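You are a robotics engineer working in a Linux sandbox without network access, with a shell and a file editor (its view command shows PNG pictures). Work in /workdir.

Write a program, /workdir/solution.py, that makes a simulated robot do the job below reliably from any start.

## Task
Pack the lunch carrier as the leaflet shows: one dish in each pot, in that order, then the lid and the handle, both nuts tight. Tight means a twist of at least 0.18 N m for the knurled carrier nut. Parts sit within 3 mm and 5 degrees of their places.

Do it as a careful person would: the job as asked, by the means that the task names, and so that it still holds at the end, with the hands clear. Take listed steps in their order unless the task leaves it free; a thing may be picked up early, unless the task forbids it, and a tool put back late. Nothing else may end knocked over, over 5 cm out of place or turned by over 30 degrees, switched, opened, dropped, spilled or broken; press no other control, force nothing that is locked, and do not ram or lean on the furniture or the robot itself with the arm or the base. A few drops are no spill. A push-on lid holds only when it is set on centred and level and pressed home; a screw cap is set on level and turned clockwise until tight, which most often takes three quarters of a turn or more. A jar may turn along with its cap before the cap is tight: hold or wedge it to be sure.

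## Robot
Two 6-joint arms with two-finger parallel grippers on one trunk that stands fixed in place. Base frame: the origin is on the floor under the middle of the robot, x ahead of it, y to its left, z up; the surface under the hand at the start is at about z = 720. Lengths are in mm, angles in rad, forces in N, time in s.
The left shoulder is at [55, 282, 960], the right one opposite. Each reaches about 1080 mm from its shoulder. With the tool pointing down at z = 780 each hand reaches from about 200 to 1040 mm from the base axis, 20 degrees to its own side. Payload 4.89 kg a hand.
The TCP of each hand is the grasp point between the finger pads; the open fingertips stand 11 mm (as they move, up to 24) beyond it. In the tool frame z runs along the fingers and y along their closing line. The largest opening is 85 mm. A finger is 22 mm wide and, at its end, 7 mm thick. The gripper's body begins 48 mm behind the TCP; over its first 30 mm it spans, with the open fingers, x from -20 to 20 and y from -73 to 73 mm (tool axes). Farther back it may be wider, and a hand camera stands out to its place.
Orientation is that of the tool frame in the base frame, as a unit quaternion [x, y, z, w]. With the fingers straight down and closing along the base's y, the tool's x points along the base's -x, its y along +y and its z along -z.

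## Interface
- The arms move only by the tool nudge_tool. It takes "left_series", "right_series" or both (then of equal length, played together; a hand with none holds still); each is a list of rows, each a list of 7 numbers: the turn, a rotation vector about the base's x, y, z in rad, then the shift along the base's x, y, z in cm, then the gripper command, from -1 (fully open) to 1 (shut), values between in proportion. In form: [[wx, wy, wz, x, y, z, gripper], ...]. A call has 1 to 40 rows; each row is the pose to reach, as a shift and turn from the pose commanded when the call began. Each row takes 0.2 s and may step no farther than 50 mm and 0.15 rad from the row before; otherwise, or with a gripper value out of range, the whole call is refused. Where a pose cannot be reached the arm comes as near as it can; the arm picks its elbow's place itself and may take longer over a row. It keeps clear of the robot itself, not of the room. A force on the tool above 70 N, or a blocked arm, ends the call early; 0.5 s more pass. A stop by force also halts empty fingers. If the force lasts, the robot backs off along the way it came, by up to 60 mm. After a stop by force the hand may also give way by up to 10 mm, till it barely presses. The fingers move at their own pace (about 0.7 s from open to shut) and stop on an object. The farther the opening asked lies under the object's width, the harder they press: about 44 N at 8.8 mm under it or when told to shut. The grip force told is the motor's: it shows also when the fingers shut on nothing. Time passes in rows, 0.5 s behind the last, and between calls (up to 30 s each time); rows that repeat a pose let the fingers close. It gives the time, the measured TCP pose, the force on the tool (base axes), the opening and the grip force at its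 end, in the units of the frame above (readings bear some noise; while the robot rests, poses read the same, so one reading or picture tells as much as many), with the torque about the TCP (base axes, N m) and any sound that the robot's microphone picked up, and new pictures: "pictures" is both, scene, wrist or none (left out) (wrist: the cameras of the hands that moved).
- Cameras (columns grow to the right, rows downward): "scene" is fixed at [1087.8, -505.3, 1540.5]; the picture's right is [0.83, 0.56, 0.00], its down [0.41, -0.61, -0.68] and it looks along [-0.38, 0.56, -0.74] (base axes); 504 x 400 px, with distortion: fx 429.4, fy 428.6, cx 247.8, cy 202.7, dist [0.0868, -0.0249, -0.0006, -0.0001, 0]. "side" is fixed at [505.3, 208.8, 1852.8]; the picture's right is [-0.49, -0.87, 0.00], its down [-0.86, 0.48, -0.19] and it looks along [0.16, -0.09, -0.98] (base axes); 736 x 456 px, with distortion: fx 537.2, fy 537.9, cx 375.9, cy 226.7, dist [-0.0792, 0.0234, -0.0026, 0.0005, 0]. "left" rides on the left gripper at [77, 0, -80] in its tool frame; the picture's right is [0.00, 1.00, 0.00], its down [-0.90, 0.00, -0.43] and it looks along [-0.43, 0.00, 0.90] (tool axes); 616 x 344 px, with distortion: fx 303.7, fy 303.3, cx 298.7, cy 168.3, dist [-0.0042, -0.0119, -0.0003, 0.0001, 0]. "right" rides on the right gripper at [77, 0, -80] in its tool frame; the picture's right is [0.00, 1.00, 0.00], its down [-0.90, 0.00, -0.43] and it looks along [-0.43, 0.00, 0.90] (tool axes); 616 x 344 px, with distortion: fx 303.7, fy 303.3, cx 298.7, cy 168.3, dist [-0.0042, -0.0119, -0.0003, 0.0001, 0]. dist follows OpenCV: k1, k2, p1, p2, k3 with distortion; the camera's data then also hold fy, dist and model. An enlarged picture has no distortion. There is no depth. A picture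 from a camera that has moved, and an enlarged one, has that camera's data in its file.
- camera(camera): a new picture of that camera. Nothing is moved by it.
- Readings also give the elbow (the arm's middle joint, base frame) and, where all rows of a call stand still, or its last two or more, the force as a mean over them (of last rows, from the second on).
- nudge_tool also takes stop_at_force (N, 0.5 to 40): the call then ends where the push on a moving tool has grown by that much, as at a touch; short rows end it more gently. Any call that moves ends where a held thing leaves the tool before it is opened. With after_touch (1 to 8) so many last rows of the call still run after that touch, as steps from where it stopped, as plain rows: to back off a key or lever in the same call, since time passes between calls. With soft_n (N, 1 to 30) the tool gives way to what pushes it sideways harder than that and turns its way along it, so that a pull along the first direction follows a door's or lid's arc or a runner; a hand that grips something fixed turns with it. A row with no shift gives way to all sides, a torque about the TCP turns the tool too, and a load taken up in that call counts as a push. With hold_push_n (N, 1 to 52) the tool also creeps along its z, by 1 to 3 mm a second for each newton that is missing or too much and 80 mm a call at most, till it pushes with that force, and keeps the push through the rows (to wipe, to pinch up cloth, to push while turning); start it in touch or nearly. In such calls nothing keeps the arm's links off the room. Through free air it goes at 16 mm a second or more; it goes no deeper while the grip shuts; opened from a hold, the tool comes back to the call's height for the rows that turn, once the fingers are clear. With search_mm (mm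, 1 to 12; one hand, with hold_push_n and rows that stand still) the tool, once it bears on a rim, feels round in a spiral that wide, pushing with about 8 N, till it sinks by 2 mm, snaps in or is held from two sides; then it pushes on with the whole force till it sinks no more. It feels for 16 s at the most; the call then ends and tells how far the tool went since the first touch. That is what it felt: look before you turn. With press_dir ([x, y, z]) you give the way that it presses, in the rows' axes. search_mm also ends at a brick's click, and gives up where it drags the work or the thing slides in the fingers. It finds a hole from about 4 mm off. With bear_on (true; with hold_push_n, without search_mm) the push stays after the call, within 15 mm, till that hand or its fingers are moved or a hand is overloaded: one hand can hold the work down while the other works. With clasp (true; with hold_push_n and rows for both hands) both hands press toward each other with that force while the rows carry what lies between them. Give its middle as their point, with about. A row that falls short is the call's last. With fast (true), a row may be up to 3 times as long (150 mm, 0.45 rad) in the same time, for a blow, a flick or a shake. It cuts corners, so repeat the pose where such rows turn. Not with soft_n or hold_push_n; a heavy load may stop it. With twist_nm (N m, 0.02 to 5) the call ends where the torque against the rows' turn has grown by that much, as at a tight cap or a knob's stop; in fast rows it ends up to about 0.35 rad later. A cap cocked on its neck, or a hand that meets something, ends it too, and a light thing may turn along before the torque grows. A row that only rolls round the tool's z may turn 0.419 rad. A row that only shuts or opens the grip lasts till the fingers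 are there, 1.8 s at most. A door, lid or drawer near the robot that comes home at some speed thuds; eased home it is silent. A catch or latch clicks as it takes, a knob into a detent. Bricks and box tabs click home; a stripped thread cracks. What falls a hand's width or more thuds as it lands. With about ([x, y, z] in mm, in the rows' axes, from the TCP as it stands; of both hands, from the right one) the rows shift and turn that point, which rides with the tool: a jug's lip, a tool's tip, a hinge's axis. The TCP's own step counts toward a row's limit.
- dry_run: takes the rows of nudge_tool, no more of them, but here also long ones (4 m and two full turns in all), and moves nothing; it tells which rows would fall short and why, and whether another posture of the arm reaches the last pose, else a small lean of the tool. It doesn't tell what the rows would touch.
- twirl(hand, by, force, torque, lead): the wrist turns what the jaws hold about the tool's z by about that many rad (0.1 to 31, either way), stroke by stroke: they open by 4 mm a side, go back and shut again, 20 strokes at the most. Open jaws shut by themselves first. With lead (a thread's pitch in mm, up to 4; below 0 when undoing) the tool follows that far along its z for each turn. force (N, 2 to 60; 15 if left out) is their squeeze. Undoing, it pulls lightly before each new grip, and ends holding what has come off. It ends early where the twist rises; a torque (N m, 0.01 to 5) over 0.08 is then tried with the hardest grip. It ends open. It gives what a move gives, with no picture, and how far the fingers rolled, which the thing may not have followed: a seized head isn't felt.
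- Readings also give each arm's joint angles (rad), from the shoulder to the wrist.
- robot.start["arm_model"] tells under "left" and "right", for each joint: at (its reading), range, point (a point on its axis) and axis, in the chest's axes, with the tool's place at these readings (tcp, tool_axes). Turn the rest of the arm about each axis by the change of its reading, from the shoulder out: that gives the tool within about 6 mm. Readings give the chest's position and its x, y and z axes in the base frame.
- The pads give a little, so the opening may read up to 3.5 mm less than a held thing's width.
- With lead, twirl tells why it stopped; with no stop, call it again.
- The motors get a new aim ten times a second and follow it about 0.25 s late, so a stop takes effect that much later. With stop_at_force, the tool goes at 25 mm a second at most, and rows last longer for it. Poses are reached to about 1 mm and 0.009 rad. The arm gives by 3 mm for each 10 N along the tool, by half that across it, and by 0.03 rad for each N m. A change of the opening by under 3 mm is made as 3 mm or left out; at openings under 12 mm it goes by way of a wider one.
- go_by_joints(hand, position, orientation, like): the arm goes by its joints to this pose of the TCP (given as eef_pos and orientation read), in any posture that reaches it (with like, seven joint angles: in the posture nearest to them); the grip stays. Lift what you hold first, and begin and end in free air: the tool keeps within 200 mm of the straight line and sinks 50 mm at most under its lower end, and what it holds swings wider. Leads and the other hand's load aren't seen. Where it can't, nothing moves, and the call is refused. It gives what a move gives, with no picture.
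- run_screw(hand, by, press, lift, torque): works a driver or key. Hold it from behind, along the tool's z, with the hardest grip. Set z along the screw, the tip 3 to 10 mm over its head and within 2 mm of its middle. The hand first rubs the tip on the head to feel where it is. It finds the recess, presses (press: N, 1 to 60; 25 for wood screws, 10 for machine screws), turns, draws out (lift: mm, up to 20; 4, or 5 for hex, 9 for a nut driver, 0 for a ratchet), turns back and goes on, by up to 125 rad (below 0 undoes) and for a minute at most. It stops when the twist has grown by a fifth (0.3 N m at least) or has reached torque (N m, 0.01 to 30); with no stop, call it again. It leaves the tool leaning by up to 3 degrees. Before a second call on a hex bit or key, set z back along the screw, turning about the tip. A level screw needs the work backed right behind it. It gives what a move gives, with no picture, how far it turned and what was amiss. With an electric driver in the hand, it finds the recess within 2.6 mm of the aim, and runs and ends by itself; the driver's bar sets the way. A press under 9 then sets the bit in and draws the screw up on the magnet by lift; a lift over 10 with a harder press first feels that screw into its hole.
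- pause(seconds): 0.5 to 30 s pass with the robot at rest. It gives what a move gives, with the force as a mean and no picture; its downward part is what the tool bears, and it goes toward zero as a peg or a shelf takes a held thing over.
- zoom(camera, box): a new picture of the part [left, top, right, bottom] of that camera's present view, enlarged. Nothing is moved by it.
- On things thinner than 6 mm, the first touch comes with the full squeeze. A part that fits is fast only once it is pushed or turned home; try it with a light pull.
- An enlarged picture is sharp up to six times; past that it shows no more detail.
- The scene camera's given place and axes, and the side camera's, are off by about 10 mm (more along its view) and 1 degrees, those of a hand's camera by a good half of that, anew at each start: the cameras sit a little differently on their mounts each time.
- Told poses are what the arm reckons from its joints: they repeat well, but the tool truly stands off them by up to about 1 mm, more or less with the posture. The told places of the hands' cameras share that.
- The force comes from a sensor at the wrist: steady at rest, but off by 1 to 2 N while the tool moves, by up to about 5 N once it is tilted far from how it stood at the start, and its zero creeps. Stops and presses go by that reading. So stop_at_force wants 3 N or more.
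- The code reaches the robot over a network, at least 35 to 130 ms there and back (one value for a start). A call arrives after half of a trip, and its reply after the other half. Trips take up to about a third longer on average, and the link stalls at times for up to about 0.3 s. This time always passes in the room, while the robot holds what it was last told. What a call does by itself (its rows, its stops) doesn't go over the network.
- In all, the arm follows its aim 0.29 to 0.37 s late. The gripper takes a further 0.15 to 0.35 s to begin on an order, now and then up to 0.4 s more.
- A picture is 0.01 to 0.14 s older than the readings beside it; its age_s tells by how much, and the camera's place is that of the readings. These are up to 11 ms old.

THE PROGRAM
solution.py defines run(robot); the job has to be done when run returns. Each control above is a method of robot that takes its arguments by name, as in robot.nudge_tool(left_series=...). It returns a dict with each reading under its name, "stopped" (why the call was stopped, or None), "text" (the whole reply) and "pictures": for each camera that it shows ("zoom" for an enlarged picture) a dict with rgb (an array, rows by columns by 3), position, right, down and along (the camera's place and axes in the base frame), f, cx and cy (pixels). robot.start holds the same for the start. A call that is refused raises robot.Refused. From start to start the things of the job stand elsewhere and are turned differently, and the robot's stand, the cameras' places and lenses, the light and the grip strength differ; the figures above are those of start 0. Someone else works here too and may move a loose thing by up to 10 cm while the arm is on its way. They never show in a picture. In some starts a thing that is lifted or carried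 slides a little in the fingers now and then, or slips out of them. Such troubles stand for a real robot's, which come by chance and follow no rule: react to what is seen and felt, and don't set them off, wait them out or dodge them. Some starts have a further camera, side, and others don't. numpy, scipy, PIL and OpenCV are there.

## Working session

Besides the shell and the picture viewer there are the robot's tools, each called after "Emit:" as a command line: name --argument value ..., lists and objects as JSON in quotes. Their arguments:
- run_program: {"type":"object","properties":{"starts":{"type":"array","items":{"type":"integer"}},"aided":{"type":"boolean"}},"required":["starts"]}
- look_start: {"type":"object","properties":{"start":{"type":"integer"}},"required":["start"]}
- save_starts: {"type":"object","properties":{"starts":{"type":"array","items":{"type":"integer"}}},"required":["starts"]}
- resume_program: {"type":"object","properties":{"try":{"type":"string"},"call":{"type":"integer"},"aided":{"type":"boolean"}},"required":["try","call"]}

Start 0 reads:
clock: 0.0
left_eef_pos: [554.9, 267.3, 1053.0]
left_orientation: [0.0, 1.0, 0.0, 0.0]
left_wrist_force: [0.0, 0.0, 0.0]
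left_moment: [0.0, 0.0, 0.0]
left_grip_width: 85.3
left_grip_force: 0.0
left_joint angles: [0.038, 0.044, 0.0, 1.758, 1.801, 1.571, 0.038]
left_elbow: [79.0, 412.0, 1384.8]
right_eef_pos: [566.7, -229.2, 1069.1]
right_orientation: [-0.001, 1.0, 0.0, 0.0]
right_wrist_force: [0.0, 0.0, 0.0]
right_moment: [0.0, 0.0, 0.0]
right_grip_width: 85.3
right_grip_force: 0.2
right_joint angles: [0.11, 0.093, 0.0, 1.663, 1.756, 1.571, 0.108]
right_elbow: [97.9, -409.1, 1383.2]
chest position: [-0.2, -0.0, 959.9]
chest axes: [[1.0, 0.0, 0.0], [0.0, 1.0, 0.0], [0.0, 0.0, 1.0]]
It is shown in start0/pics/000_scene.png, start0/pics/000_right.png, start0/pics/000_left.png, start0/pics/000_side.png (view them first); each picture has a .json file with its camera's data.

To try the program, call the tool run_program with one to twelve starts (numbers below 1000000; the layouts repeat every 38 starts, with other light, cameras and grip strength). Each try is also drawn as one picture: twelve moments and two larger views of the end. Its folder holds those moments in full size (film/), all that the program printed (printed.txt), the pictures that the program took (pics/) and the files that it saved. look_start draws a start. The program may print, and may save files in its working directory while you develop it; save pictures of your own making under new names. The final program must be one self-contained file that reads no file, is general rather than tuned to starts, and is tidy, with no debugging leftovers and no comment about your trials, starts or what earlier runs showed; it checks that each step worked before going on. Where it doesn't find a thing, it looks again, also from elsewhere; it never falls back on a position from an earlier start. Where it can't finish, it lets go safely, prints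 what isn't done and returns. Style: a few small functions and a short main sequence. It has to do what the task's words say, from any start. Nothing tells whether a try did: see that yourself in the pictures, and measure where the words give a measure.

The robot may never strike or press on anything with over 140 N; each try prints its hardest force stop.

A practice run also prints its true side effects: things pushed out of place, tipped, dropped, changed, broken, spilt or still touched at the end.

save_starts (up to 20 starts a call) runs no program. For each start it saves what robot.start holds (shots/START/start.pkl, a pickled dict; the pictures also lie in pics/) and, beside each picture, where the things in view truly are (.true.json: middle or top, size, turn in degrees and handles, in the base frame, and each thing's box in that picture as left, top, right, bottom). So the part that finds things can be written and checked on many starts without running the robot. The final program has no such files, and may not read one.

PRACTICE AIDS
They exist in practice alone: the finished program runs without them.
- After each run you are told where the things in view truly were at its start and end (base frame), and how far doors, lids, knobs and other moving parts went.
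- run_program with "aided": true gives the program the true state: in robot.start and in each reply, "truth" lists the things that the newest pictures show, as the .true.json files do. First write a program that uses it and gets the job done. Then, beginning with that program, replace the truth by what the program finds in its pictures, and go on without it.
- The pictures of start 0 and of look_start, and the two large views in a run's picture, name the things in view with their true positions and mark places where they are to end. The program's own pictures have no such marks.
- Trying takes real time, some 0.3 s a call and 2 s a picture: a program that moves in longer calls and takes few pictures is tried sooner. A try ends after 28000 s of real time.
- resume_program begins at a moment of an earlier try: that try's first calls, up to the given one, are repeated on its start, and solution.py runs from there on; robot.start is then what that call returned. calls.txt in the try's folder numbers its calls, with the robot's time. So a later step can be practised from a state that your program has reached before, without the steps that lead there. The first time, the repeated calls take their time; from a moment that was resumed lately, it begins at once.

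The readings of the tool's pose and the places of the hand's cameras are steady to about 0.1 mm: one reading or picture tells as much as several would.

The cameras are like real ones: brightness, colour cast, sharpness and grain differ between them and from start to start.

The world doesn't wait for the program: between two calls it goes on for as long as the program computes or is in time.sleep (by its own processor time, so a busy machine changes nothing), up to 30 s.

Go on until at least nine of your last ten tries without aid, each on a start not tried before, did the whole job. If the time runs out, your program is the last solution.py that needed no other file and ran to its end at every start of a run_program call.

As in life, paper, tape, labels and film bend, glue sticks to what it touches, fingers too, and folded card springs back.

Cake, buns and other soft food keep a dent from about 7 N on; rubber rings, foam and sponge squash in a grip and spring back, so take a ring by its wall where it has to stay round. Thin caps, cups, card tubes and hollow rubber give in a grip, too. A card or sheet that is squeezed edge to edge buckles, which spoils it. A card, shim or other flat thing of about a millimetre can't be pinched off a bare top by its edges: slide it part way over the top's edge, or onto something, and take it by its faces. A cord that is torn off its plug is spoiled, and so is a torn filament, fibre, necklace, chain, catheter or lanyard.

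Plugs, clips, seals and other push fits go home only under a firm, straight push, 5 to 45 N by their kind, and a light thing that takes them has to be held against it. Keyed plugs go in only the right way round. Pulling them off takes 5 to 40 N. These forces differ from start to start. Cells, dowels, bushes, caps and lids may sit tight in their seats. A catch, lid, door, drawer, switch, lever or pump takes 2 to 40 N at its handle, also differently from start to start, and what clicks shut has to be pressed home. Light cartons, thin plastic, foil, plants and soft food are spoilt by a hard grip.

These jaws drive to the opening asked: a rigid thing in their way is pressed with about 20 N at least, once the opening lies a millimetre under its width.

```bash
cd /workdir; ls -laR . | head -50; nproc; free -g; python3 -c "import numpy, scipy, cv2, PIL; print(numpy.__version__, scipy.__version__, cv2.__version__)"; python3 --version
```

```text
.:
total 16
drwxr-xr-x  4 agent agent 4096 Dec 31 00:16 .
drwxr-xr-x 22 root  root  4096 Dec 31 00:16 ..
drwxr-xr-x  2 agent agent 4096 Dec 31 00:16 pics
drwxr-xr-x  3 agent agent 4096 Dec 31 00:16 start0

./pics:
total 8
drwxr-xr-x 2 agent agent 4096 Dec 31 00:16 .
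drwxr-xr-x 4 agent agent 4096 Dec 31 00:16 ..

./start0:
total 12
drwxr-xr-x 3 agent agent 4096 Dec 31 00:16 .
drwxr-xr-x 4 agent agent 4096 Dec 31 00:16 ..
drwxr-xr-x 2 agent agent 4096 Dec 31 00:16 pics

./start0/pics:
total 1496
drwxr-xr-x 2 agent agent   4096 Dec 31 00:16 .
drwxr-xr-x 3 agent agent   4096 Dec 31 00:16 ..
-rw-r--r-- 1 agent agent    273 Jan  1  1970 000_left.json
-rw-r--r-- 1 agent agent 336580 Jan  1  1970 000_left.png
-rw-r--r-- 1 agent agent    273 Jan  1  1970 000_right.json
-rw-r--r-- 1 agent agent 313753 Jan  1  1970 000_right.png
-rw-r--r-- 1 agent agent    275 Jan  1  1970 000_scene.json
-rw-r--r-- 1 agent agent 328611 Jan  1  1970 000_scene.png
-rw-r--r-- 1 agent agent    276 Jan  1  1970 000_side.json
-rw-r--r-- 1 agent agent 519625 Jan  1  1970 000_side.png
2
               total        used        free      shared  buff/cache   available
Mem:               3           0           3           0           0           3
Swap:              0           0           0
2.3.5 1.16.1 4.12.0
Python 3.13.15
```

View /workdir/start0/pics/000_scene.png

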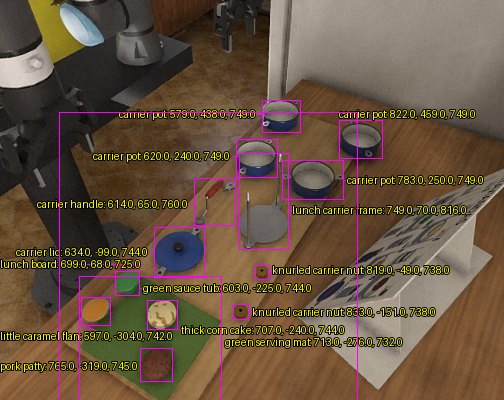

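View /workdir/start0/pics/000_side.png

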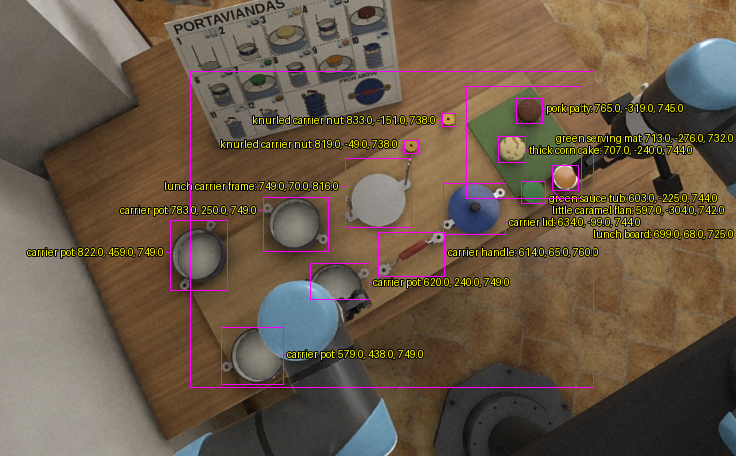

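View /workdir/start0/pics/000_left.png

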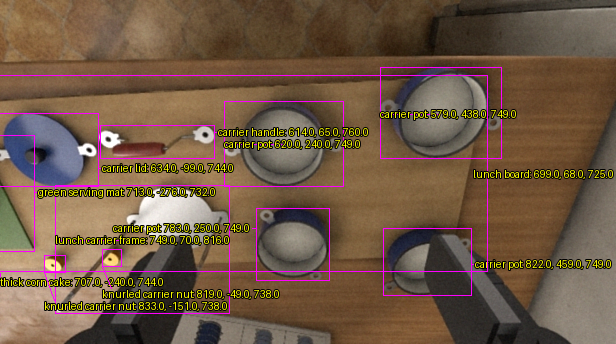

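View /workdir/start0/pics/000_right.png

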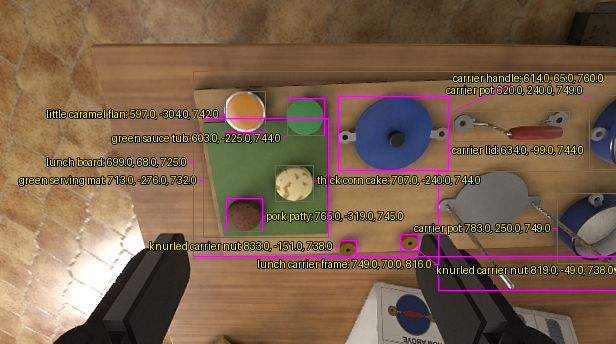

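Emit:
save_starts --starts '[0,1,2,3,4,5,6,7,8,9,10,11,12,13,14,15,16,17,18,19]'

```text
shots/0: start.pkl, pics/000_scene.true.json, pics/000_right.true.json, pics/000_left.true.json, pics/000_side.true.json
shots/1: start.pkl, pics/000_scene.true.json, pics/000_right.true.json, pics/000_left.true.json, pics/000_side.true.json
shots/2: start.pkl, pics/000_scene.true.json, pics/000_right.true.json, pics/000_left.true.json, pics/000_side.true.json
shots/3: start.pkl, pics/000_scene.true.json, pics/000_right.true.json, pics/000_left.true.json, pics/000_side.true.json
shots/4: start.pkl, pics/000_scene.true.json, pics/000_right.true.json, pics/000_left.true.json, pics/000_side.true.json
shots/5: start.pkl, pics/000_scene.true.json, pics/000_right.true.json, pics/000_left.true.json, pics/000_side.true.json
shots/6: start.pkl, pics/000_scene.true.json, pics/000_right.true.json, pics/000_left.true.json, pics/000_side.true.json
shots/7: start.pkl, pics/000_scene.true.json, pics/000_right.true.json, pics/000_left.true.json, pics/000_side.true.json
shots/8: start.pkl, pics/000_scene.true.json, pics/000_right.true.json, pics/000_left.true.json, pics/000_side.true.json
shots/9: start.pkl, pics/000_scene.true.json, pics/000_right.true.json, pics/000_left.true.json, pics/000_side.true.json
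shots/10: start.pkl, pics/000_scene.true.json, pics/000_right.true.json, pics/000_left.true.json, pics/000_side.true.json
shots/11: start.pkl, pics/000_scene.true.json, pics/000_right.true.json, pics/000_left.true.json, pics/000_side.true.json
shots/12: start.pkl, pics/000_scene.true.json, pics/000_right.true.json, pics/000_left.true.json, pics/000_side.true.json
shots/13: start.pkl, pics/000_scene.true.json, pics/000_right.true.json, pics/000_left.true.json, pics/000_side.true.json
shots/14: start.pkl, pics/000_scene.true.json, pics/000_right.true.json, pics/000_left.true.json, pics/000_side.true.json
shots/15: start.pkl, pics/000_scene.true.json, pics/000_right.true.json, pics/000_left.true.json, pics/000_side.true.json
shots/16: start.pkl, pics/000_scene.true.json, pics/000_right.true.json, pics/000_left.true.json, pics/000_side.true.json
shots/17: start.pkl, pics/000_scene.true.json, pics/000_right.true.json, pics/000_left.true.json, pics/000_side.true.json
shots/18: start.pkl, pics/000_scene.true.json, pics/000_right.true.json, pics/000_left.true.json, pics/000_side.true.json
shots/19: start.pkl, pics/000_scene.true.json, pics/000_right.true.json, pics/000_left.true.json, pics/000_side.true.json
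```

```bash
cd /workdir; cat start0/pics/*.json; ls -R shots | head -40
```

```text
{"position": [478.5, 267.2, 1132.2], "right": [-0.0003, 1.0, 0.0003], "down": [0.9029, 0.0001, 0.4299], "along": [0.4299, 0.0003, -0.9029], "f": 303.7, "cx": 298.7, "cy": 168.3, "fy": 303.3, "dist": [-0.0042, -0.0119, -0.0003, 0.0001, 0], "model": "radial", "age_s": 0.037}{"position": [490.6, -229.4, 1148.9], "right": [-0.001, 1.0, 0.0004], "down": [0.9027, 0.0008, 0.4303], "along": [0.4303, 0.0008, -0.9027], "f": 303.7, "cx": 298.7, "cy": 168.3, "fy": 303.3, "dist": [-0.0042, -0.0119, -0.0003, 0.0001, 0], "model": "radial", "age_s": 0.038}{"position": [1087.8, -505.3, 1540.5], "right": [0.8305, 0.557, 0.0], "down": [0.4102, -0.6117, -0.6765], "along": [-0.3768, 0.5618, -0.7365], "f": 429.4, "cx": 247.8, "cy": 202.7, "fy": 428.6, "dist": [0.0868, -0.0249, -0.0006, -0.0001, 0], "model": "radial", "age_s": 0.03}{"position": [505.3, 208.8, 1852.8], "right": [-0.4883, -0.8727, 0.0], "down": [-0.8572, 0.4797, -0.1874], "along": [0.1635, -0.0915, -0.9823], "f": 537.2, "cx": 375.9, "cy": 226.7, "fy": 537.9, "dist": [-0.0792, 0.0234, -0.0026, 0.0005, 0], "model": "radial", "age_s": 0.047}shots:
0
1
10
11
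12
13
14
15
16
17
18
19
2
3
4
5
6
7
8
9

shots/0:
pics
start.pkl

shots/0/pics:
000_left.json
000_left.png
000_left.true.json
000_right.json
000_right.png
000_right.true.json
000_scene.json
000_scene.png
000_scene.true.json
000_side.json
000_side.png
000_side.true.json
```

Emit:
save_starts --starts '[20,21,22,23,24,25,26,27,28,29,30,31,32,33,34,35,36,37]'

```text
shots/20: start.pkl, pics/000_scene.true.json, pics/000_right.true.json, pics/000_left.true.json, pics/000_side.true.json
shots/21: start.pkl, pics/000_scene.true.json, pics/000_right.true.json, pics/000_left.true.json, pics/000_side.true.json
shots/22: start.pkl, pics/000_scene.true.json, pics/000_right.true.json, pics/000_left.true.json, pics/000_side.true.json
shots/23: start.pkl, pics/000_scene.true.json, pics/000_right.true.json, pics/000_left.true.json, pics/000_side.true.json
shots/24: start.pkl, pics/000_scene.true.json, pics/000_right.true.json, pics/000_left.true.json, pics/000_side.true.json
shots/25: start.pkl, pics/000_scene.true.json, pics/000_right.true.json, pics/000_left.true.json, pics/000_side.true.json
shots/26: start.pkl, pics/000_scene.true.json, pics/000_right.true.json, pics/000_left.true.json, pics/000_side.true.json
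shots/27: start.pkl, pics/000_scene.true.json, pics/000_right.true.json, pics/000_left.true.json, pics/000_side.true.json
shots/28: start.pkl, pics/000_scene.true.json, pics/000_right.true.json, pics/000_left.true.json, pics/000_side.true.json
shots/29: start.pkl, pics/000_scene.true.json, pics/000_right.true.json, pics/000_left.true.json, pics/000_side.true.json
shots/30: start.pkl, pics/000_scene.true.json, pics/000_right.true.json, pics/000_left.true.json, pics/000_side.true.json
shots/31: start.pkl, pics/000_scene.true.json, pics/000_right.true.json, pics/000_left.true.json, pics/000_side.true.json
shots/32: start.pkl, pics/000_scene.true.json, pics/000_right.true.json, pics/000_left.true.json, pics/000_side.true.json
shots/33: start.pkl, pics/000_scene.true.json, pics/000_right.true.json, pics/000_left.true.json, pics/000_side.true.json
shots/34: start.pkl, pics/000_scene.true.json, pics/000_right.true.json, pics/000_left.true.json, pics/000_side.true.json
shots/35: start.pkl, pics/000_scene.true.json, pics/000_right.true.json, pics/000_left.true.json, pics/000_side.true.json
shots/36: start.pkl, pics/000_scene.true.json, pics/000_right.true.json, pics/000_left.true.json, pics/000_side.true.json
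shots/37: start.pkl, pics/000_scene.true.json, pics/000_right.true.json, pics/000_left.true.json, pics/000_side.true.json
```

```bash
cd /workdir; python3 -c "
import pickle, json
s=pickle.load(open('shots/0/start.pkl','rb'))
for k,v in s.items():
    if k=='pictures':
        for c,p in v.items(): print(c,{a:(b if a!='rgb' else b.shape) for a,b in p.items()})
    else: print(k,':',v)
print()
for t in json.load(open('shots/0/pics/000_side.true.json')): print(t)
"; cat shots/0/pics/000_scene.true.json | head -c 600
```

```text
stopped : None
text : clock: 0.0
left_eef_pos: [554.9, 267.3, 1053.0]
left_orientation: [0.0, 1.0, 0.0, 0.0]
left_wrist_force: [0.0, 0.0, 0.0]
left_moment: [0.0, 0.0, 0.0]
left_grip_width: 85.3
left_grip_force: 0.0
left_joint angles: [0.038, 0.044, 0.0, 1.758, 1.801, 1.571, 0.038]
left_elbow: [79.0, 412.0, 1384.8]
right_eef_pos: [566.7, -229.2, 1069.1]
right_orientation: [-0.001, 1.0, 0.0, 0.0]
right_wrist_force: [0.0, 0.0, 0.0]
right_moment: [0.0, 0.0, 0.0]
right_grip_width: 85.3
right_grip_force: 0.2
right_joint angles: [0.11, 0.093, 0.0, 1.663, 1.756, 1.571, 0.108]
right_elbow: [97.9, -409.1, 1383.2]
chest position: [-0.2, -0.0, 959.9]
chest axes: [[1.0, 0.0, 0.0], [0.0, 1.0, 0.0], [0.0, 0.0, 1.0]]
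clock : 0.0
left_eef_pos : [554.9, 267.3, 1053.0]
left_orientation : [0.0, 1.0, 0.0, 0.0]
left_wrist_force : [0.0, 0.0, 0.0]
left_moment : [0.0, 0.0, 0.0]
left_grip_width : 85.3
left_grip_force : 0.0
left_joint angles : [0.038, 0.044, 0.0, 1.758, 1.801, 1.571, 0.038]
left_elbow : [79.0, 412.0, 1384.8]
right_eef_pos : [566.7, -229.2, 1069.1]
right_orientation : [-0.001, 1.0, 0.0, 0.0]
right_wrist_force : [0.0, 0.0, 0.0]
right_moment : [0.0, 0.0, 0.0]
right_grip_width : 85.3
right_grip_force : 0.2
right_joint angles : [0.11, 0.093, 0.0, 1.663, 1.756, 1.571, 0.108]
right_elbow : [97.9, -409.1, 1383.2]
chest position : [-0.2, -0.0, 959.9]
chest axes : [[1.0, 0.0, 0.0], [0.0, 1.0, 0.0], [0.0, 0.0, 1.0]]
scene {'position': array([1087.8, -505.3, 1540.5]), 'right': array([0.8305, 0.557 , 0.    ]), 'down': array([ 0.4102, -0.6117, -0.6765]), 'along': array([-0.3768,  0.5618, -0.7365]), 'f': 429.4, 'cx': 247.8, 'cy': 202.7, 'fy': 428.6, 'dist': array([ 0.0868, -0.0249, -0.0006, -0.0001,  0.    ]), 'model': 'radial', 'age_s': 0.03, 'rgb': (400, 504, 3)}
right {'position': array([ 490.6, -229.4, 1148.9]), 'right': array([-1.e-03,  1.e+00,  4.e-04]), 'down': array([9.027e-01, 8.000e-04, 4.303e-01]), 'along': array([ 4.303e-01,  8.000e-04, -9.027e-01]), 'f': 303.7, 'cx': 298.7, 'cy': 168.3, 'fy': 303.3, 'dist': array([-0.0042, -0.0119, -0.0003,  0.0001,  0.    ]), 'model': 'radial', 'age_s': 0.038, 'rgb': (344, 616, 3)}
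left {'position': array([ 478.5,  267.2, 1132.2]), 'right': array([-3.e-04,  1.e+00,  3.e-04]), 'down': array([9.029e-01, 1.000e-04, 4.299e-01]), 'along': array([ 4.299e-01,  3.000e-04, -9.029e-01]), 'f': 303.7, 'cx': 298.7, 'cy': 168.3, 'fy': 303.3, 'dist': array([-0.0042, -0.0119, -0.0003,  0.0001,  0.    ]), 'model': 'radial', 'age_s': 0.037, 'rgb': (344, 616, 3)}
side {'position': array([ 505.3,  208.8, 1852.8]), 'right': array([-0.4883, -0.8727,  0.    ]), 'down': array([-0.8572,  0.4797, -0.1874]), 'along': array([ 0.1635, -0.0915, -0.9823]), 'f': 537.2, 'cx': 375.9, 'cy': 226.7, 'fy': 537.9, 'dist': array([-0.0792,  0.0234, -0.0026,  0.0005,  0.    ]), 'model': 'radial', 'age_s': 0.047, 'rgb': (456, 736, 3)}
arm_model : {'left': {'at': [0.0377, 0.04433, 0.0, 1.75702, 1.80101, 1.57062, 0.03787], 'range': [[-2.96706, 2.96706], [-1.65806, 1.95477], [0.0, 0.0], [0.03491, 2.86234], [-1.15192, 4.76475], [-2.96706, 2.96706], [-3.05433, 3.05433]], 'point': [[60.0, 420.0, 0.0], [54.8, 282.1, 0.0], [54.8, 282.1, 0.0], [78.5, 412.3, 424.6], [459.9, 397.9, 335.0], [455.1, 271.0, 335.0], [555.0, 267.2, 235.0]], 'axis': [[0.0, 0.0, -1.0], [0.0377, 0.9993, 0.0], [0.0, 0.0, 0.0], [0.0377, 0.9993, 0.0], [-0.0377, -0.9993, 0.0], [0.9993, -0.0377, -0.0004], [0.0004, 0.0002, 1.0]], 'slides': [False, False, False, False, False, False, False], 'tcp': [555.0, 267.2, 92.9], 'tool_axes': [[-1.0, -0.0001, 0.0004], [-0.0001, 1.0, -0.0002], [-0.0004, -0.0002, -1.0]]}, 'right': {'at': [0.11013, 0.09215, 0.0, 1.66347, 1.7558, 1.57149, 0.10908], 'range': [[-2.96706, 2.96706], [-1.65806, 1.95477], [0.0, 0.0], [0.03491, 2.86234], [-1.15192, 4.76475], [-2.96706, 2.96706], [-3.05433, 3.05433]], 'point': [[60.0, -420.0, 0.0], [44.8, -282.8, 0.0], [44.8, -282.8, 0.0], [98.1, -408.8, 423.2], [481.1, -366.4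, 351.2], [467.1, -240.2, 351.2], [566.5, -229.3, 251.2]], 'axis': [[0.0, 0.0, 1.0], [-0.1099, 0.9939, 0.0], [0.0, 0.0, 0.0], [-0.1099, 0.9939, 0.0], [0.1099, -0.9939, 0.0], [-0.9939, -0.1099, -0.0002], [0.0002, -0.0006, -1.0]], 'slides': [False, False, False, False, False, False, False], 'tcp': [566.6, -229.4, 109.1], 'tool_axes': [[-1.0, -0.001, -0.0002], [-0.001, 1.0, -0.0006], [0.0002, -0.0006, -1.0]]}}

time_s
things
{"time_s": 0.0, "things": [{"name": "lunch carrier frame", "centre": [749.0, 70.0, 816.0], "size": [160.0, 116.0, 173.0], "yaw": -88.0, "tilt": 0, "foot_top_z": [730.0, 902.0], "box": [239, 153, 288, 249]}, {"name": "carrier pot", "centre": [783.0, 250.0, 749.0], "size": [155.0, 109.0, 38.0], "yaw": -148.0, "tilt": 0, "foot_top_z": [730.0, 768.0], "box": [282, 160, 343, 199]}, {"name": "thick corn cake", "centre": [707.0, -240.0, 744.0], "size": [56.0, 56.0, 20.0], "yaw": 49.0, "tilt": 0, "foot_top_z": [734.0, 754.0], "box": [147, 300, 177, 329]}, {"name": "carrier pot", "centre": [620.0, 240.
```

```bash
cd /workdir; cat > /workdir/truth.py <<'E'
import json,glob,pickle
def truth(s):
    out=[]
    for f in sorted(glob.glob(f'/workdir/shots/{s}/pics/*.true.json')):
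        for t in json.load(open(f))['things']:
            if not any(o['name']==t['name'] and o['centre']==t['centre'] for o in out): out.append(t)
    return out
def start(s): return pickle.load(open(f'/workdir/shots/{s}/start.pkl','rb'))
E
python3 -c "
from truth import *
for s in (0,1,2):
  for t in truth(s): print({k:v for k,v in t.items() if k!='box'})
  print()
"
python3 -c "
from PIL import Image
im=Image.open('shots/0/pics/000_side.png'); im.crop((150,0,420,160)).resize((1350,800),Image.LANCZOS).save('/tmp/a.png')
im=Image.open('shots/0/pics/000_right.png'); im.resize((1232,688),Image.LANCZOS).save('/tmp/b.png')
"
```

```text
{'name': 'lunch carrier frame', 'centre': [749.0, 70.0, 816.0], 'size': [160.0, 116.0, 173.0], 'yaw': -88.0, 'tilt': 0, 'foot_top_z': [730.0, 902.0]}
{'name': 'carrier pot', 'centre': [783.0, 250.0, 749.0], 'size': [155.0, 109.0, 38.0], 'yaw': -148.0, 'tilt': 0, 'foot_top_z': [730.0, 768.0]}
{'name': 'thick corn cake', 'centre': [707.0, -240.0, 744.0], 'size': [56.0, 56.0, 20.0], 'yaw': 49.0, 'tilt': 0, 'foot_top_z': [734.0, 754.0]}
{'name': 'carrier pot', 'centre': [620.0, 240.0, 749.0], 'size': [155.0, 109.0, 38.0], 'yaw': -88.0, 'tilt': 0, 'foot_top_z': [730.0, 768.0]}
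{'name': 'pork patty', 'centre': [765.0, -319.0, 745.0], 'size': [54.0, 54.0, 22.0], 'yaw': -88.0, 'tilt': 0, 'foot_top_z': [734.0, 756.0]}
{'name': 'carrier pot', 'centre': [822.0, 459.0, 749.0], 'size': [155.0, 109.0, 38.0], 'yaw': -49.0, 'tilt': 0, 'foot_top_z': [730.0, 768.0]}
{'name': 'green sauce tub', 'centre': [603.0, -225.0, 744.0], 'size': [49.0, 49.0, 22.0], 'yaw': 177.0, 'tilt': 9, 'foot_top_z': [729.0, 759.0]}
{'name': 'carrier pot', 'centre': [579.0, 438.0, 749.0], 'size': [155.0, 109.0, 38.0], 'yaw': 82.0, 'tilt': 0, 'foot_top_z': [730.0, 768.0]}
{'name': 'little caramel flan', 'centre': [597.0, -304.0, 742.0], 'size': [54.0, 54.0, 20.0], 'yaw': -23.0, 'tilt': 6, 'foot_top_z': [728.0, 756.0]}
{'name': 'carrier lid', 'centre': [634.0, -99.0, 744.0], 'size': [155.0, 110.0, 28.0], 'yaw': -88.0, 'tilt': 0, 'foot_top_z': [730.0, 758.0]}
{'name': 'carrier handle', 'centre': [614.0, 65.0, 760.0], 'size': [160.0, 24.0, 61.0], 'yaw': -88.0, 'tilt': 0, 'foot_top_z': [730.0, 791.0]}
{'name': 'knurled carrier nut', 'centre': [819.0, -49.0, 738.0], 'size': [27.0, 27.0, 16.0], 'yaw': -160.0, 'tilt': 0, 'foot_top_z': [730.0, 746.0]}
{'name': 'knurled carrier nut', 'centre': [833.0, -151.0, 738.0], 'size': [27.0, 27.0, 16.0], 'yaw': -48.0, 'tilt': 0, 'foot_top_z': [730.0, 746.0]}
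{'name': 'green serving mat', 'centre': [713.0, -276.0, 732.0], 'size': [176.0, 200.0, 4.0], 'yaw': -88.0, 'tilt': 0, 'foot_top_z': [730.0, 734.0]}
{'name': 'lunch board', 'centre': [699.0, 68.0, 725.0], 'size': [880.0, 290.0, 10.0], 'yaw': -88.0, 'tilt': 0, 'foot_top_z': [720.0, 730.0]}

{'name': 'lunch carrier frame', 'centre': [790.0, -1.0, 816.0], 'size': [160.0, 116.0, 173.0], 'yaw': -89.0, 'tilt': 0, 'foot_top_z': [730.0, 902.0]}
{'name': 'carrier pot', 'centre': [865.0, 224.0, 749.0], 'size': [155.0, 109.0, 38.0], 'yaw': 30.0, 'tilt': 0, 'foot_top_z': [730.0, 768.0]}
{'name': 'thick corn cake', 'centre': [612.0, -414.0, 740.0], 'size': [56.0, 56.0, 20.0], 'yaw': 150.0, 'tilt': 0, 'foot_top_z': [730.0, 750.0]}
{'name': 'carrier pot', 'centre': [634.0, 165.0, 749.0], 'size': [155.0, 109.0, 38.0], 'yaw': 0.0, 'tilt': 0, 'foot_top_z': [730.0, 768.0]}
{'name': 'pork patty', 'centre': [745.0, -406.0, 745.0], 'size': [54.0, 54.0, 22.0], 'yaw': -107.0, 'tilt': 0, 'foot_top_z': [734.0, 756.0]}
{'name': 'carrier pot', 'centre': [822.0, 445.0, 748.0], 'size': [155.0, 109.0, 38.0], 'yaw': 146.0, 'tilt': 12, 'foot_top_z': [711.0, 786.0]}
{'name': 'green sauce tub', 'centre': [807.0, -286.0, 745.0], 'size': [49.0, 49.0, 22.0], 'yaw': 99.0, 'tilt': 0, 'foot_top_z': [734.0, 756.0]}
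{'name': 'carrier pot', 'centre': [660.0, 351.0, 749.0], 'size': [155.0, 109.0, 38.0], 'yaw': -89.0, 'tilt': 0, 'foot_top_z': [730.0, 768.0]}
{'name': 'little caramel flan', 'centre': [728.0, -312.0, 744.0], 'size': [54.0, 54.0, 20.0], 'yaw': -79.0, 'tilt': 0, 'foot_top_z': [734.0, 754.0]}
{'name': 'carrier lid', 'centre': [672.0, -168.0, 744.0], 'size': [155.0, 110.0, 28.0], 'yaw': -89.0, 'tilt': 0, 'foot_top_z': [730.0, 758.0]}
{'name': 'carrier handle', 'centre': [655.0, -4.0, 760.0], 'size': [160.0, 24.0, 61.0], 'yaw': -89.0, 'tilt': 0, 'foot_top_z': [730.0, 791.0]}
{'name': 'knurled carrier nut', 'centre': [893.0, 76.0, 730.0], 'size': [27.0, 27.0, 16.0], 'yaw': -137.0, 'tilt': 16, 'foot_top_z': [717.0, 742.0]}
{'name': 'knurled carrier nut', 'centre': [853.0, -123.0, 738.0], 'size': [27.0, 27.0, 16.0], 'yaw': 88.0, 'tilt': 0, 'foot_top_z': [730.0, 746.0]}
{'name': 'green serving mat', 'centre': [748.0, -347.0, 732.0], 'size': [176.0, 200.0, 4.0], 'yaw': -89.0, 'tilt': 0, 'foot_top_z': [730.0, 734.0]}
{'name': 'lunch board', 'centre': [740.0, -2.0, 725.0], 'size': [880.0, 290.0, 10.0], 'yaw': -89.0, 'tilt': 0, 'foot_top_z': [720.0, 730.0]}

{'name': 'lunch carrier frame', 'centre': [855.0, -7.0, 816.0], 'size': [160.0, 116.0, 173.0], 'yaw': -90.0, 'tilt': 0, 'foot_top_z': [730.0, 902.0]}
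{'name': 'carrier pot', 'centre': [877.0, 168.0, 749.0], 'size': [155.0, 109.0, 38.0], 'yaw': -90.0, 'tilt': 0, 'foot_top_z': [730.0, 768.0]}
{'name': 'thick corn cake', 'centre': [686.0, -326.0, 742.0], 'size': [56.0, 56.0, 20.0], 'yaw': 7.0, 'tilt': 6, 'foot_top_z': [729.0, 755.0]}
{'name': 'carrier pot', 'centre': [733.0, 168.0, 749.0], 'size': [155.0, 109.0, 38.0], 'yaw': -90.0, 'tilt': 0, 'foot_top_z': [730.0, 768.0]}
{'name': 'pork patty', 'centre': [864.0, -145.0, 741.0], 'size': [54.0, 54.0, 22.0], 'yaw': 68.0, 'tilt': 0, 'foot_top_z': [730.0, 752.0]}
{'name': 'carrier pot', 'centre': [937.0, 359.0, 749.0], 'size': [155.0, 109.0, 38.0], 'yaw': 84.0, 'tilt': 0, 'foot_top_z': [730.0, 768.0]}
{'name': 'green sauce tub', 'centre': [779.0, -330.0, 745.0], 'size': [49.0, 49.0, 22.0], 'yaw': -179.0, 'tilt': 0, 'foot_top_z': [734.0, 756.0]}
{'name': 'carrier pot', 'centre': [694.0, 426.0, 749.0], 'size': [155.0, 109.0, 38.0], 'yaw': -26.0, 'tilt': 0, 'foot_top_z': [730.0, 768.0]}
{'name': 'little caramel flan', 'centre': [694.0, -406.0, 743.0], 'size': [54.0, 54.0, 20.0], 'yaw': 66.0, 'tilt': 7, 'foot_top_z': [728.0, 757.0]}
{'name': 'carrier lid', 'centre': [733.0, -172.0, 744.0], 'size': [155.0, 110.0, 28.0], 'yaw': -90.0, 'tilt': 0, 'foot_top_z': [730.0, 758.0]}
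{'name': 'carrier handle', 'centre': [720.0, -7.0, 760.0], 'size': [160.0, 24.0, 61.0], 'yaw': -90.0, 'tilt': 0, 'foot_top_z': [730.0, 791.0]}
{'name': 'knurled carrier nut', 'centre': [975.0, 133.0, 728.0], 'size': [27.0, 27.0, 16.0], 'yaw': -111.0, 'tilt': 0, 'foot_top_z': [720.0, 736.0]}
{'name': 'knurled carrier nut', 'centre': [904.0, -241.0, 738.0], 'size': [27.0, 27.0, 16.0], 'yaw': -139.0, 'tilt': 0, 'foot_top_z': [730.0, 746.0]}
{'name': 'green serving mat', 'centre': [805.0, -352.0, 732.0], 'size': [176.0, 200.0, 4.0], 'yaw': -90.0, 'tilt': 0, 'foot_top_z': [730.0, 734.0]}
{'name': 'lunch board', 'centre': [805.0, -7.0, 725.0], 'size': [880.0, 290.0, 10.0], 'yaw': -90.0, 'tilt': 0, 'foot_top_z': [720.0, 730.0]}
```

View /tmp/a.png

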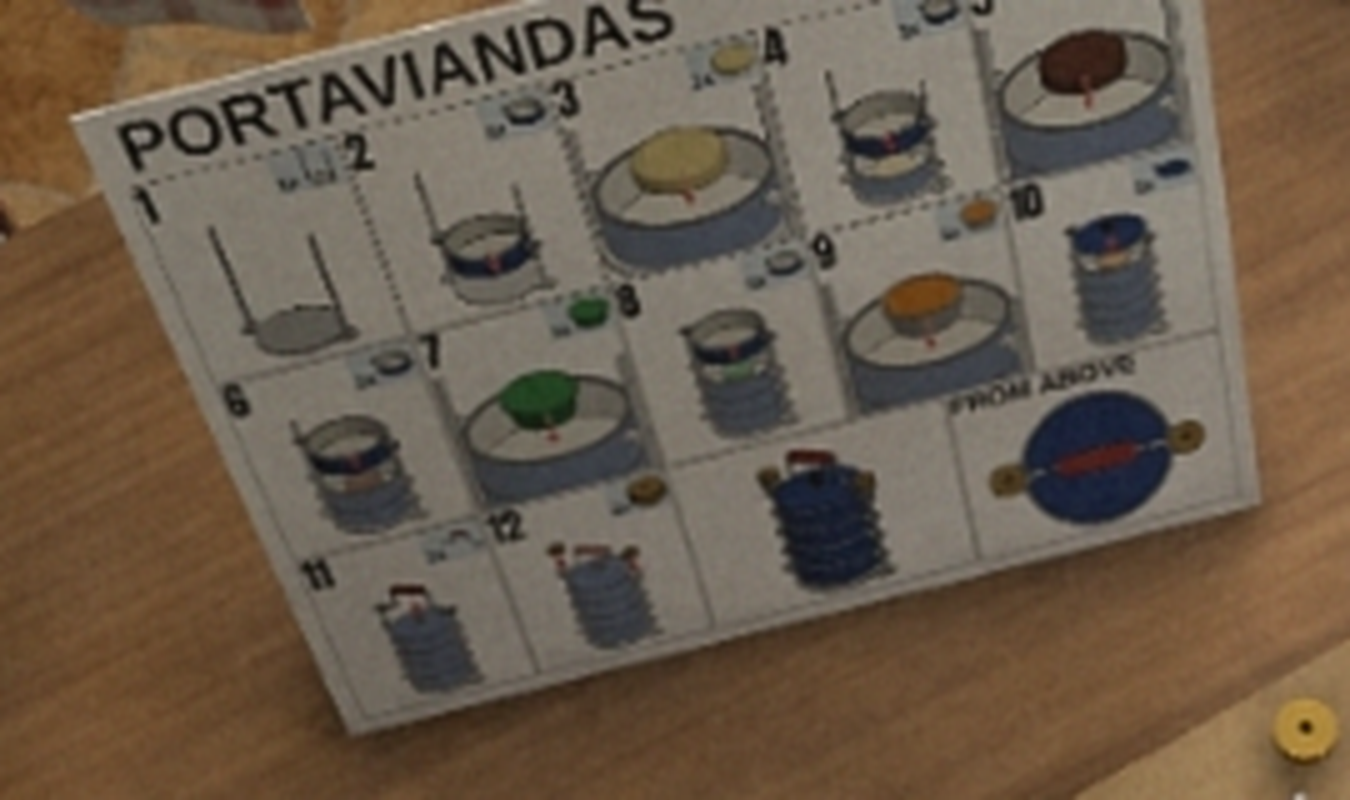

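View /tmp/b.png

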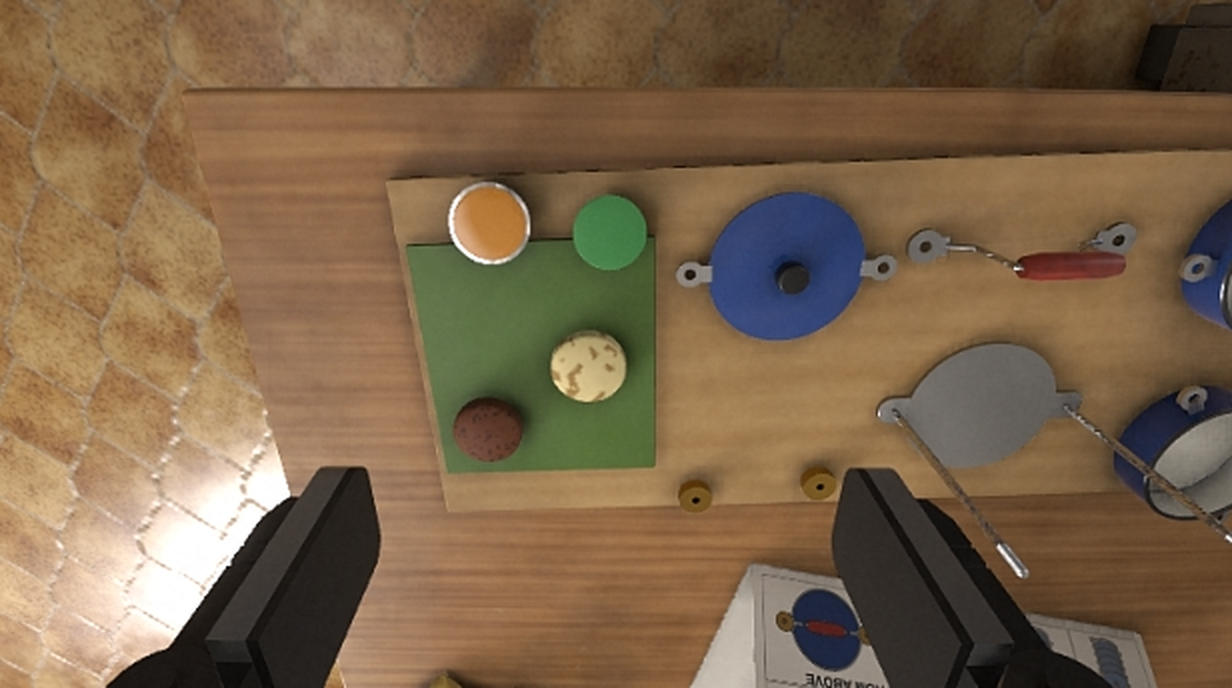

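```bash
cd /workdir; python3 -c "
from truth import *
from PIL import Image, ImageDraw
import numpy as np
for g in range(0,38,9):
    W=Image.new('RGB',(736*3,456*3))
    for i,s in enumerate(range(g,min(g+9,38))):
        st=start(s)
        p=st['pictures'].get('side',st['pictures']['scene'])
        im=Image.fromarray(p['rgb']); im.thumbnail((736,456)); ImageDraw.Draw(im).text((5,5),str(s),fill='red')
        W.paste(im,(736*(i%3),456*(i//3)))
    W.save(f'/tmp/side{g}.png')
for s in range(38):
    st=start(s)
    print(s,[ (k,p['rgb'].shape[:2],round(p['f']),p['model']) for k,p in st['pictures'].items()], st['left_eef_pos'], st['right_eef_pos'],st['chest position'])
"

```

```text
0 [('scene', (400, 504), 429, 'radial'), ('right', (344, 616), 304, 'radial'), ('left', (344, 616), 304, 'radial'), ('side', (456, 736), 537, 'radial')] [554.9, 267.3, 1053.0] [566.7, -229.2, 1069.1] [-0.2, -0.0, 959.9]
1 [('scene', (400, 504), 410, 'radial'), ('right', (344, 616), 304, 'radial'), ('left', (344, 616), 304, 'radial'), ('side', (456, 736), 573, 'radial')] [691.5, 191.7, 1001.9] [569.5, -284.8, 992.9] [0.1, -0.0, 960.0]
2 [('scene', (400, 504), 321, 'radial'), ('right', (344, 616), 304, 'radial'), ('left', (344, 616), 304, 'radial'), ('side', (456, 736), 430, 'radial')] [656.1, 206.2, 1062.7] [603.9, -368.2, 1044.4] [-0.1, 0.0, 959.9]
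3 [('scene', (400, 504), 417, 'radial'), ('right', (344, 616), 304, 'radial'), ('left', (344, 616), 304, 'radial'), ('side', (456, 736), 540, 'radial')] [613.0, 380.7, 1049.3] [563.5, -248.1, 1048.4] [-0.0, -0.0, 960.0]
4 [('scene', (400, 504), 534, 'radial'), ('right', (344, 616), 304, 'radial'), ('left', (344, 616), 304, 'radial'), ('side', (456, 736), 494, 'radial')] [527.9, 187.9, 1050.4] [614.1, -368.2, 1069.8] [0.1, 0.0, 960.0]
5 [('scene', (400, 504), 534, 'radial'), ('right', (344, 616), 304, 'radial'), ('left', (344, 616), 304, 'radial'), ('side', (456, 736), 566, 'radial')] [545.5, 129.0, 997.1] [613.2, -339.2, 1060.3] [0.0, -0.0, 959.9]
6 [('scene', (400, 504), 534, 'radial'), ('right', (344, 616), 304, 'radial'), ('left', (344, 616), 304, 'radial'), ('side', (456, 736), 449, 'radial')] [576.1, 160.5, 1033.5] [657.1, -391.9, 1073.3] [0.1, -0.0, 960.0]
7 [('scene', (400, 504), 437, 'radial'), ('right', (344, 616), 304, 'radial'), ('left', (344, 616), 304, 'radial'), ('side', (456, 736), 573, 'radial')] [516.9, 217.3, 1070.6] [656.6, -321.1, 1009.4] [0.1, -0.0, 960.2]
8 [('scene', (400, 504), 426, 'radial'), ('right', (344, 616), 304, 'radial'), ('left', (344, 616), 304, 'radial'), ('side', (456, 736), 479, 'radial')] [553.4, 319.7, 1077.0] [598.6, -208.5, 1068.7] [-0.0, -0.0, 960.1]
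9 [('scene', (400, 504), 419, 'radial'), ('right', (344, 616), 304, 'radial'), ('left', (344, 616), 304, 'radial'), ('side', (456, 736), 472, 'radial')] [641.7, 174.1, 1009.2] [599.6, -313.6, 991.0] [-0.0, 0.2, 959.9]
10 [('scene', (400, 504), 424, 'radial'), ('right', (344, 616), 304, 'radial'), ('left', (344, 616), 304, 'radial'), ('side', (456, 736), 573, 'radial')] [578.3, 215.7, 1029.7] [609.4, -291.4, 1054.0] [0.0, -0.1, 960.1]
11 [('scene', (400, 504), 407, 'radial'), ('right', (344, 616), 304, 'radial'), ('left', (344, 616), 304, 'radial'), ('side', (456, 736), 573, 'radial')] [550.0, 234.8, 1030.8] [704.8, -294.5, 1026.7] [-0.1, 0.1, 960.1]
12 [('scene', (400, 504), 405, 'radial'), ('right', (344, 616), 304, 'radial'), ('left', (344, 616), 304, 'radial'), ('side', (456, 736), 573, 'radial')] [544.6, 130.5, 992.1] [566.6, -295.1, 995.1] [0.2, -0.2, 960.0]
13 [('scene', (400, 504), 393, 'radial'), ('right', (344, 616), 304, 'radial'), ('left', (344, 616), 304, 'radial'), ('side', (456, 736), 502, 'radial')] [548.1, 118.0, 1029.9] [634.4, -457.9, 1050.7] [0.0, 0.1, 960.2]
14 [('scene', (400, 504), 412, 'radial'), ('right', (344, 616), 304, 'radial'), ('left', (344, 616), 304, 'radial'), ('side', (456, 736), 479, 'radial')] [537.0, 162.2, 1033.7] [652.3, -294.0, 1042.6] [-0.0, 0.2, 960.0]
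15 [('scene', (400, 504), 439, 'radial'), ('right', (344, 616), 304, 'radial'), ('left', (344, 616), 304, 'radial'), ('side', (456, 736), 530, 'radial')] [541.7, 144.3, 1050.9] [690.1, -373.2, 1041.0] [0.0, 0.1, 960.2]
16 [('scene', (400, 504), 367, 'radial'), ('right', (344, 616), 304, 'radial'), ('left', (344, 616), 304, 'radial'), ('side', (456, 736), 573, 'radial')] [551.4, 227.1, 1069.6] [715.7, -311.7, 1017.4] [-0.1, -0.1, 959.9]
17 [('scene', (400, 504), 434, 'radial'), ('right', (344, 616), 304, 'radial'), ('left', (344, 616), 304, 'radial'), ('side', (456, 736), 573, 'radial')] [647.6, 227.2, 1061.6] [607.8, -281.5, 1080.8] [0.1, -0.0, 960.1]
18 [('scene', (400, 504), 475, 'radial'), ('right', (344, 616), 304, 'radial'), ('left', (344, 616), 304, 'radial'), ('side', (456, 736), 538, 'radial')] [595.2, 179.0, 1062.0] [676.4, -353.8, 1070.5] [-0.1, -0.0, 960.0]
19 [('scene', (400, 504), 421, 'radial'), ('right', (344, 616), 304, 'radial'), ('left', (344, 616), 304, 'radial'), ('side', (456, 736), 573, 'radial')] [681.3, 238.0, 989.3] [704.2, -357.4, 991.8] [-0.0, 0.1, 959.9]
20 [('scene', (400, 504), 534, 'radial'), ('right', (344, 616), 304, 'radial'), ('left', (344, 616), 304, 'radial'), ('side', (456, 736), 492, 'radial')] [511.1, 230.6, 1039.9] [586.5, -258.2, 1049.0] [-0.0, -0.1, 960.0]
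21 [('scene', (400, 504), 409, 'radial'), ('right', (344, 616), 304, 'radial'), ('left', (344, 616), 304, 'radial'), ('side', (456, 736), 573, 'radial')] [681.7, 244.0, 994.6] [603.1, -331.2, 1059.5] [0.0, -0.1, 960.1]
22 [('scene', (400, 504), 452, 'radial'), ('right', (344, 616), 304, 'radial'), ('left', (344, 616), 304, 'radial'), ('side', (456, 736), 490, 'radial')] [536.2, 163.0, 1037.1] [587.0, -260.4, 1054.8] [-0.2, -0.0, 960.0]
23 [('scene', (400, 504), 426, 'radial'), ('right', (344, 616), 304, 'radial'), ('left', (344, 616), 304, 'radial'), ('side', (456, 736), 573, 'radial')] [614.0, 186.4, 1059.2] [585.8, -425.8, 1071.8] [-0.1, -0.0, 960.0]
24 [('scene', (400, 504), 426, 'radial'), ('right', (344, 616), 304, 'radial'), ('left', (344, 616), 304, 'radial'), ('side', (456, 736), 477, 'radial')] [518.3, 213.4, 1043.6] [497.7, -257.9, 1037.4] [0.3, -0.0, 959.9]
25 [('scene', (400, 504), 396, 'radial'), ('right', (344, 616), 304, 'radial'), ('left', (344, 616), 304, 'radial'), ('side', (456, 736), 487, 'radial')] [680.7, 266.3, 987.8] [679.7, -354.1, 1036.6] [-0.2, -0.0, 959.9]
26 [('scene', (400, 504), 436, 'radial'), ('right', (344, 616), 304, 'radial'), ('left', (344, 616), 304, 'radial'), ('side', (456, 736), 528, 'radial')] [617.0, 164.3, 1041.6] [611.8, -390.1, 1033.6] [-0.0, 0.2, 960.0]
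27 [('scene', (400, 504), 415, 'radial'), ('right', (344, 616), 304, 'radial'), ('left', (344, 616), 304, 'radial'), ('side', (456, 736), 573, 'radial')] [643.8, 169.8, 974.8] [619.6, -230.0, 978.8] [-0.1, -0.1, 960.0]
28 [('scene', (400, 504), 465, 'radial'), ('right', (344, 616), 304, 'radial'), ('left', (344, 616), 304, 'radial'), ('side', (456, 736), 573, 'radial')] [586.5, 165.8, 1024.8] [554.1, -257.2, 1044.8] [0.1, 0.0, 959.9]
29 [('scene', (400, 504), 417, 'radial'), ('right', (344, 616), 304, 'radial'), ('left', (344, 616), 304, 'radial'), ('side', (456, 736), 447, 'radial')] [516.8, 217.5, 1031.5] [649.4, -288.0, 1033.8] [0.1, 0.2, 959.9]
30 [('scene', (400, 504), 436, 'radial'), ('right', (344, 616), 304, 'radial'), ('left', (344, 616), 304, 'radial'), ('side', (456, 736), 532, 'radial')] [529.8, 182.2, 1018.2] [689.0, -366.0, 998.3] [-0.0, -0.1, 960.2]
31 [('scene', (400, 504), 408, 'radial'), ('right', (344, 616), 304, 'radial'), ('left', (344, 616), 304, 'radial'), ('side', (456, 736), 534, 'radial')] [542.8, 138.4, 1078.5] [615.6, -348.0, 1070.2] [0.1, -0.1, 959.9]
32 [('scene', (400, 504), 400, 'radial'), ('right', (344, 616), 304, 'radial'), ('left', (344, 616), 304, 'radial'), ('side', (456, 736), 573, 'radial')] [611.6, 195.5, 988.2] [536.0, -348.6, 1025.1] [0.0, 0.1, 960.0]
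33 [('scene', (400, 504), 422, 'radial'), ('right', (344, 616), 304, 'radial'), ('left', (344, 616), 304, 'radial'), ('side', (456, 736), 522, 'radial')] [599.9, 277.5, 1075.7] [532.1, -176.5, 974.9] [0.0, 0.0, 959.9]
34 [('scene', (400, 504), 428, 'radial'), ('right', (344, 616), 304, 'radial'), ('left', (344, 616), 304, 'radial'), ('side', (456, 736), 441, 'radial')] [546.4, 246.7, 1005.2] [648.0, -242.6, 1007.1] [0.0, 0.0, 960.0]
35 [('scene', (400, 504), 386, 'radial'), ('right', (344, 616), 304, 'radial'), ('left', (344, 616), 304, 'radial'), ('side', (456, 736), 446, 'radial')] [570.2, 180.3, 999.2] [633.4, -372.1, 1027.3] [-0.1, -0.1, 960.0]
36 [('scene', (400, 504), 408, 'radial'), ('right', (344, 616), 304, 'radial'), ('left', (344, 616), 304, 'radial'), ('side', (456, 736), 534, 'radial')] [636.9, 302.1, 1067.4] [623.8, -235.5, 1035.4] [0.0, 0.1, 960.1]
37 [('scene', (400, 504), 417, 'radial'), ('right', (344, 616), 304, 'radial'), ('left', (344, 616), 304, 'radial'), ('side', (456, 736), 464, 'radial')] [600.0, 265.4, 1024.2] [631.7, -352.9, 991.7] [0.1, -0.1, 959.9]
```

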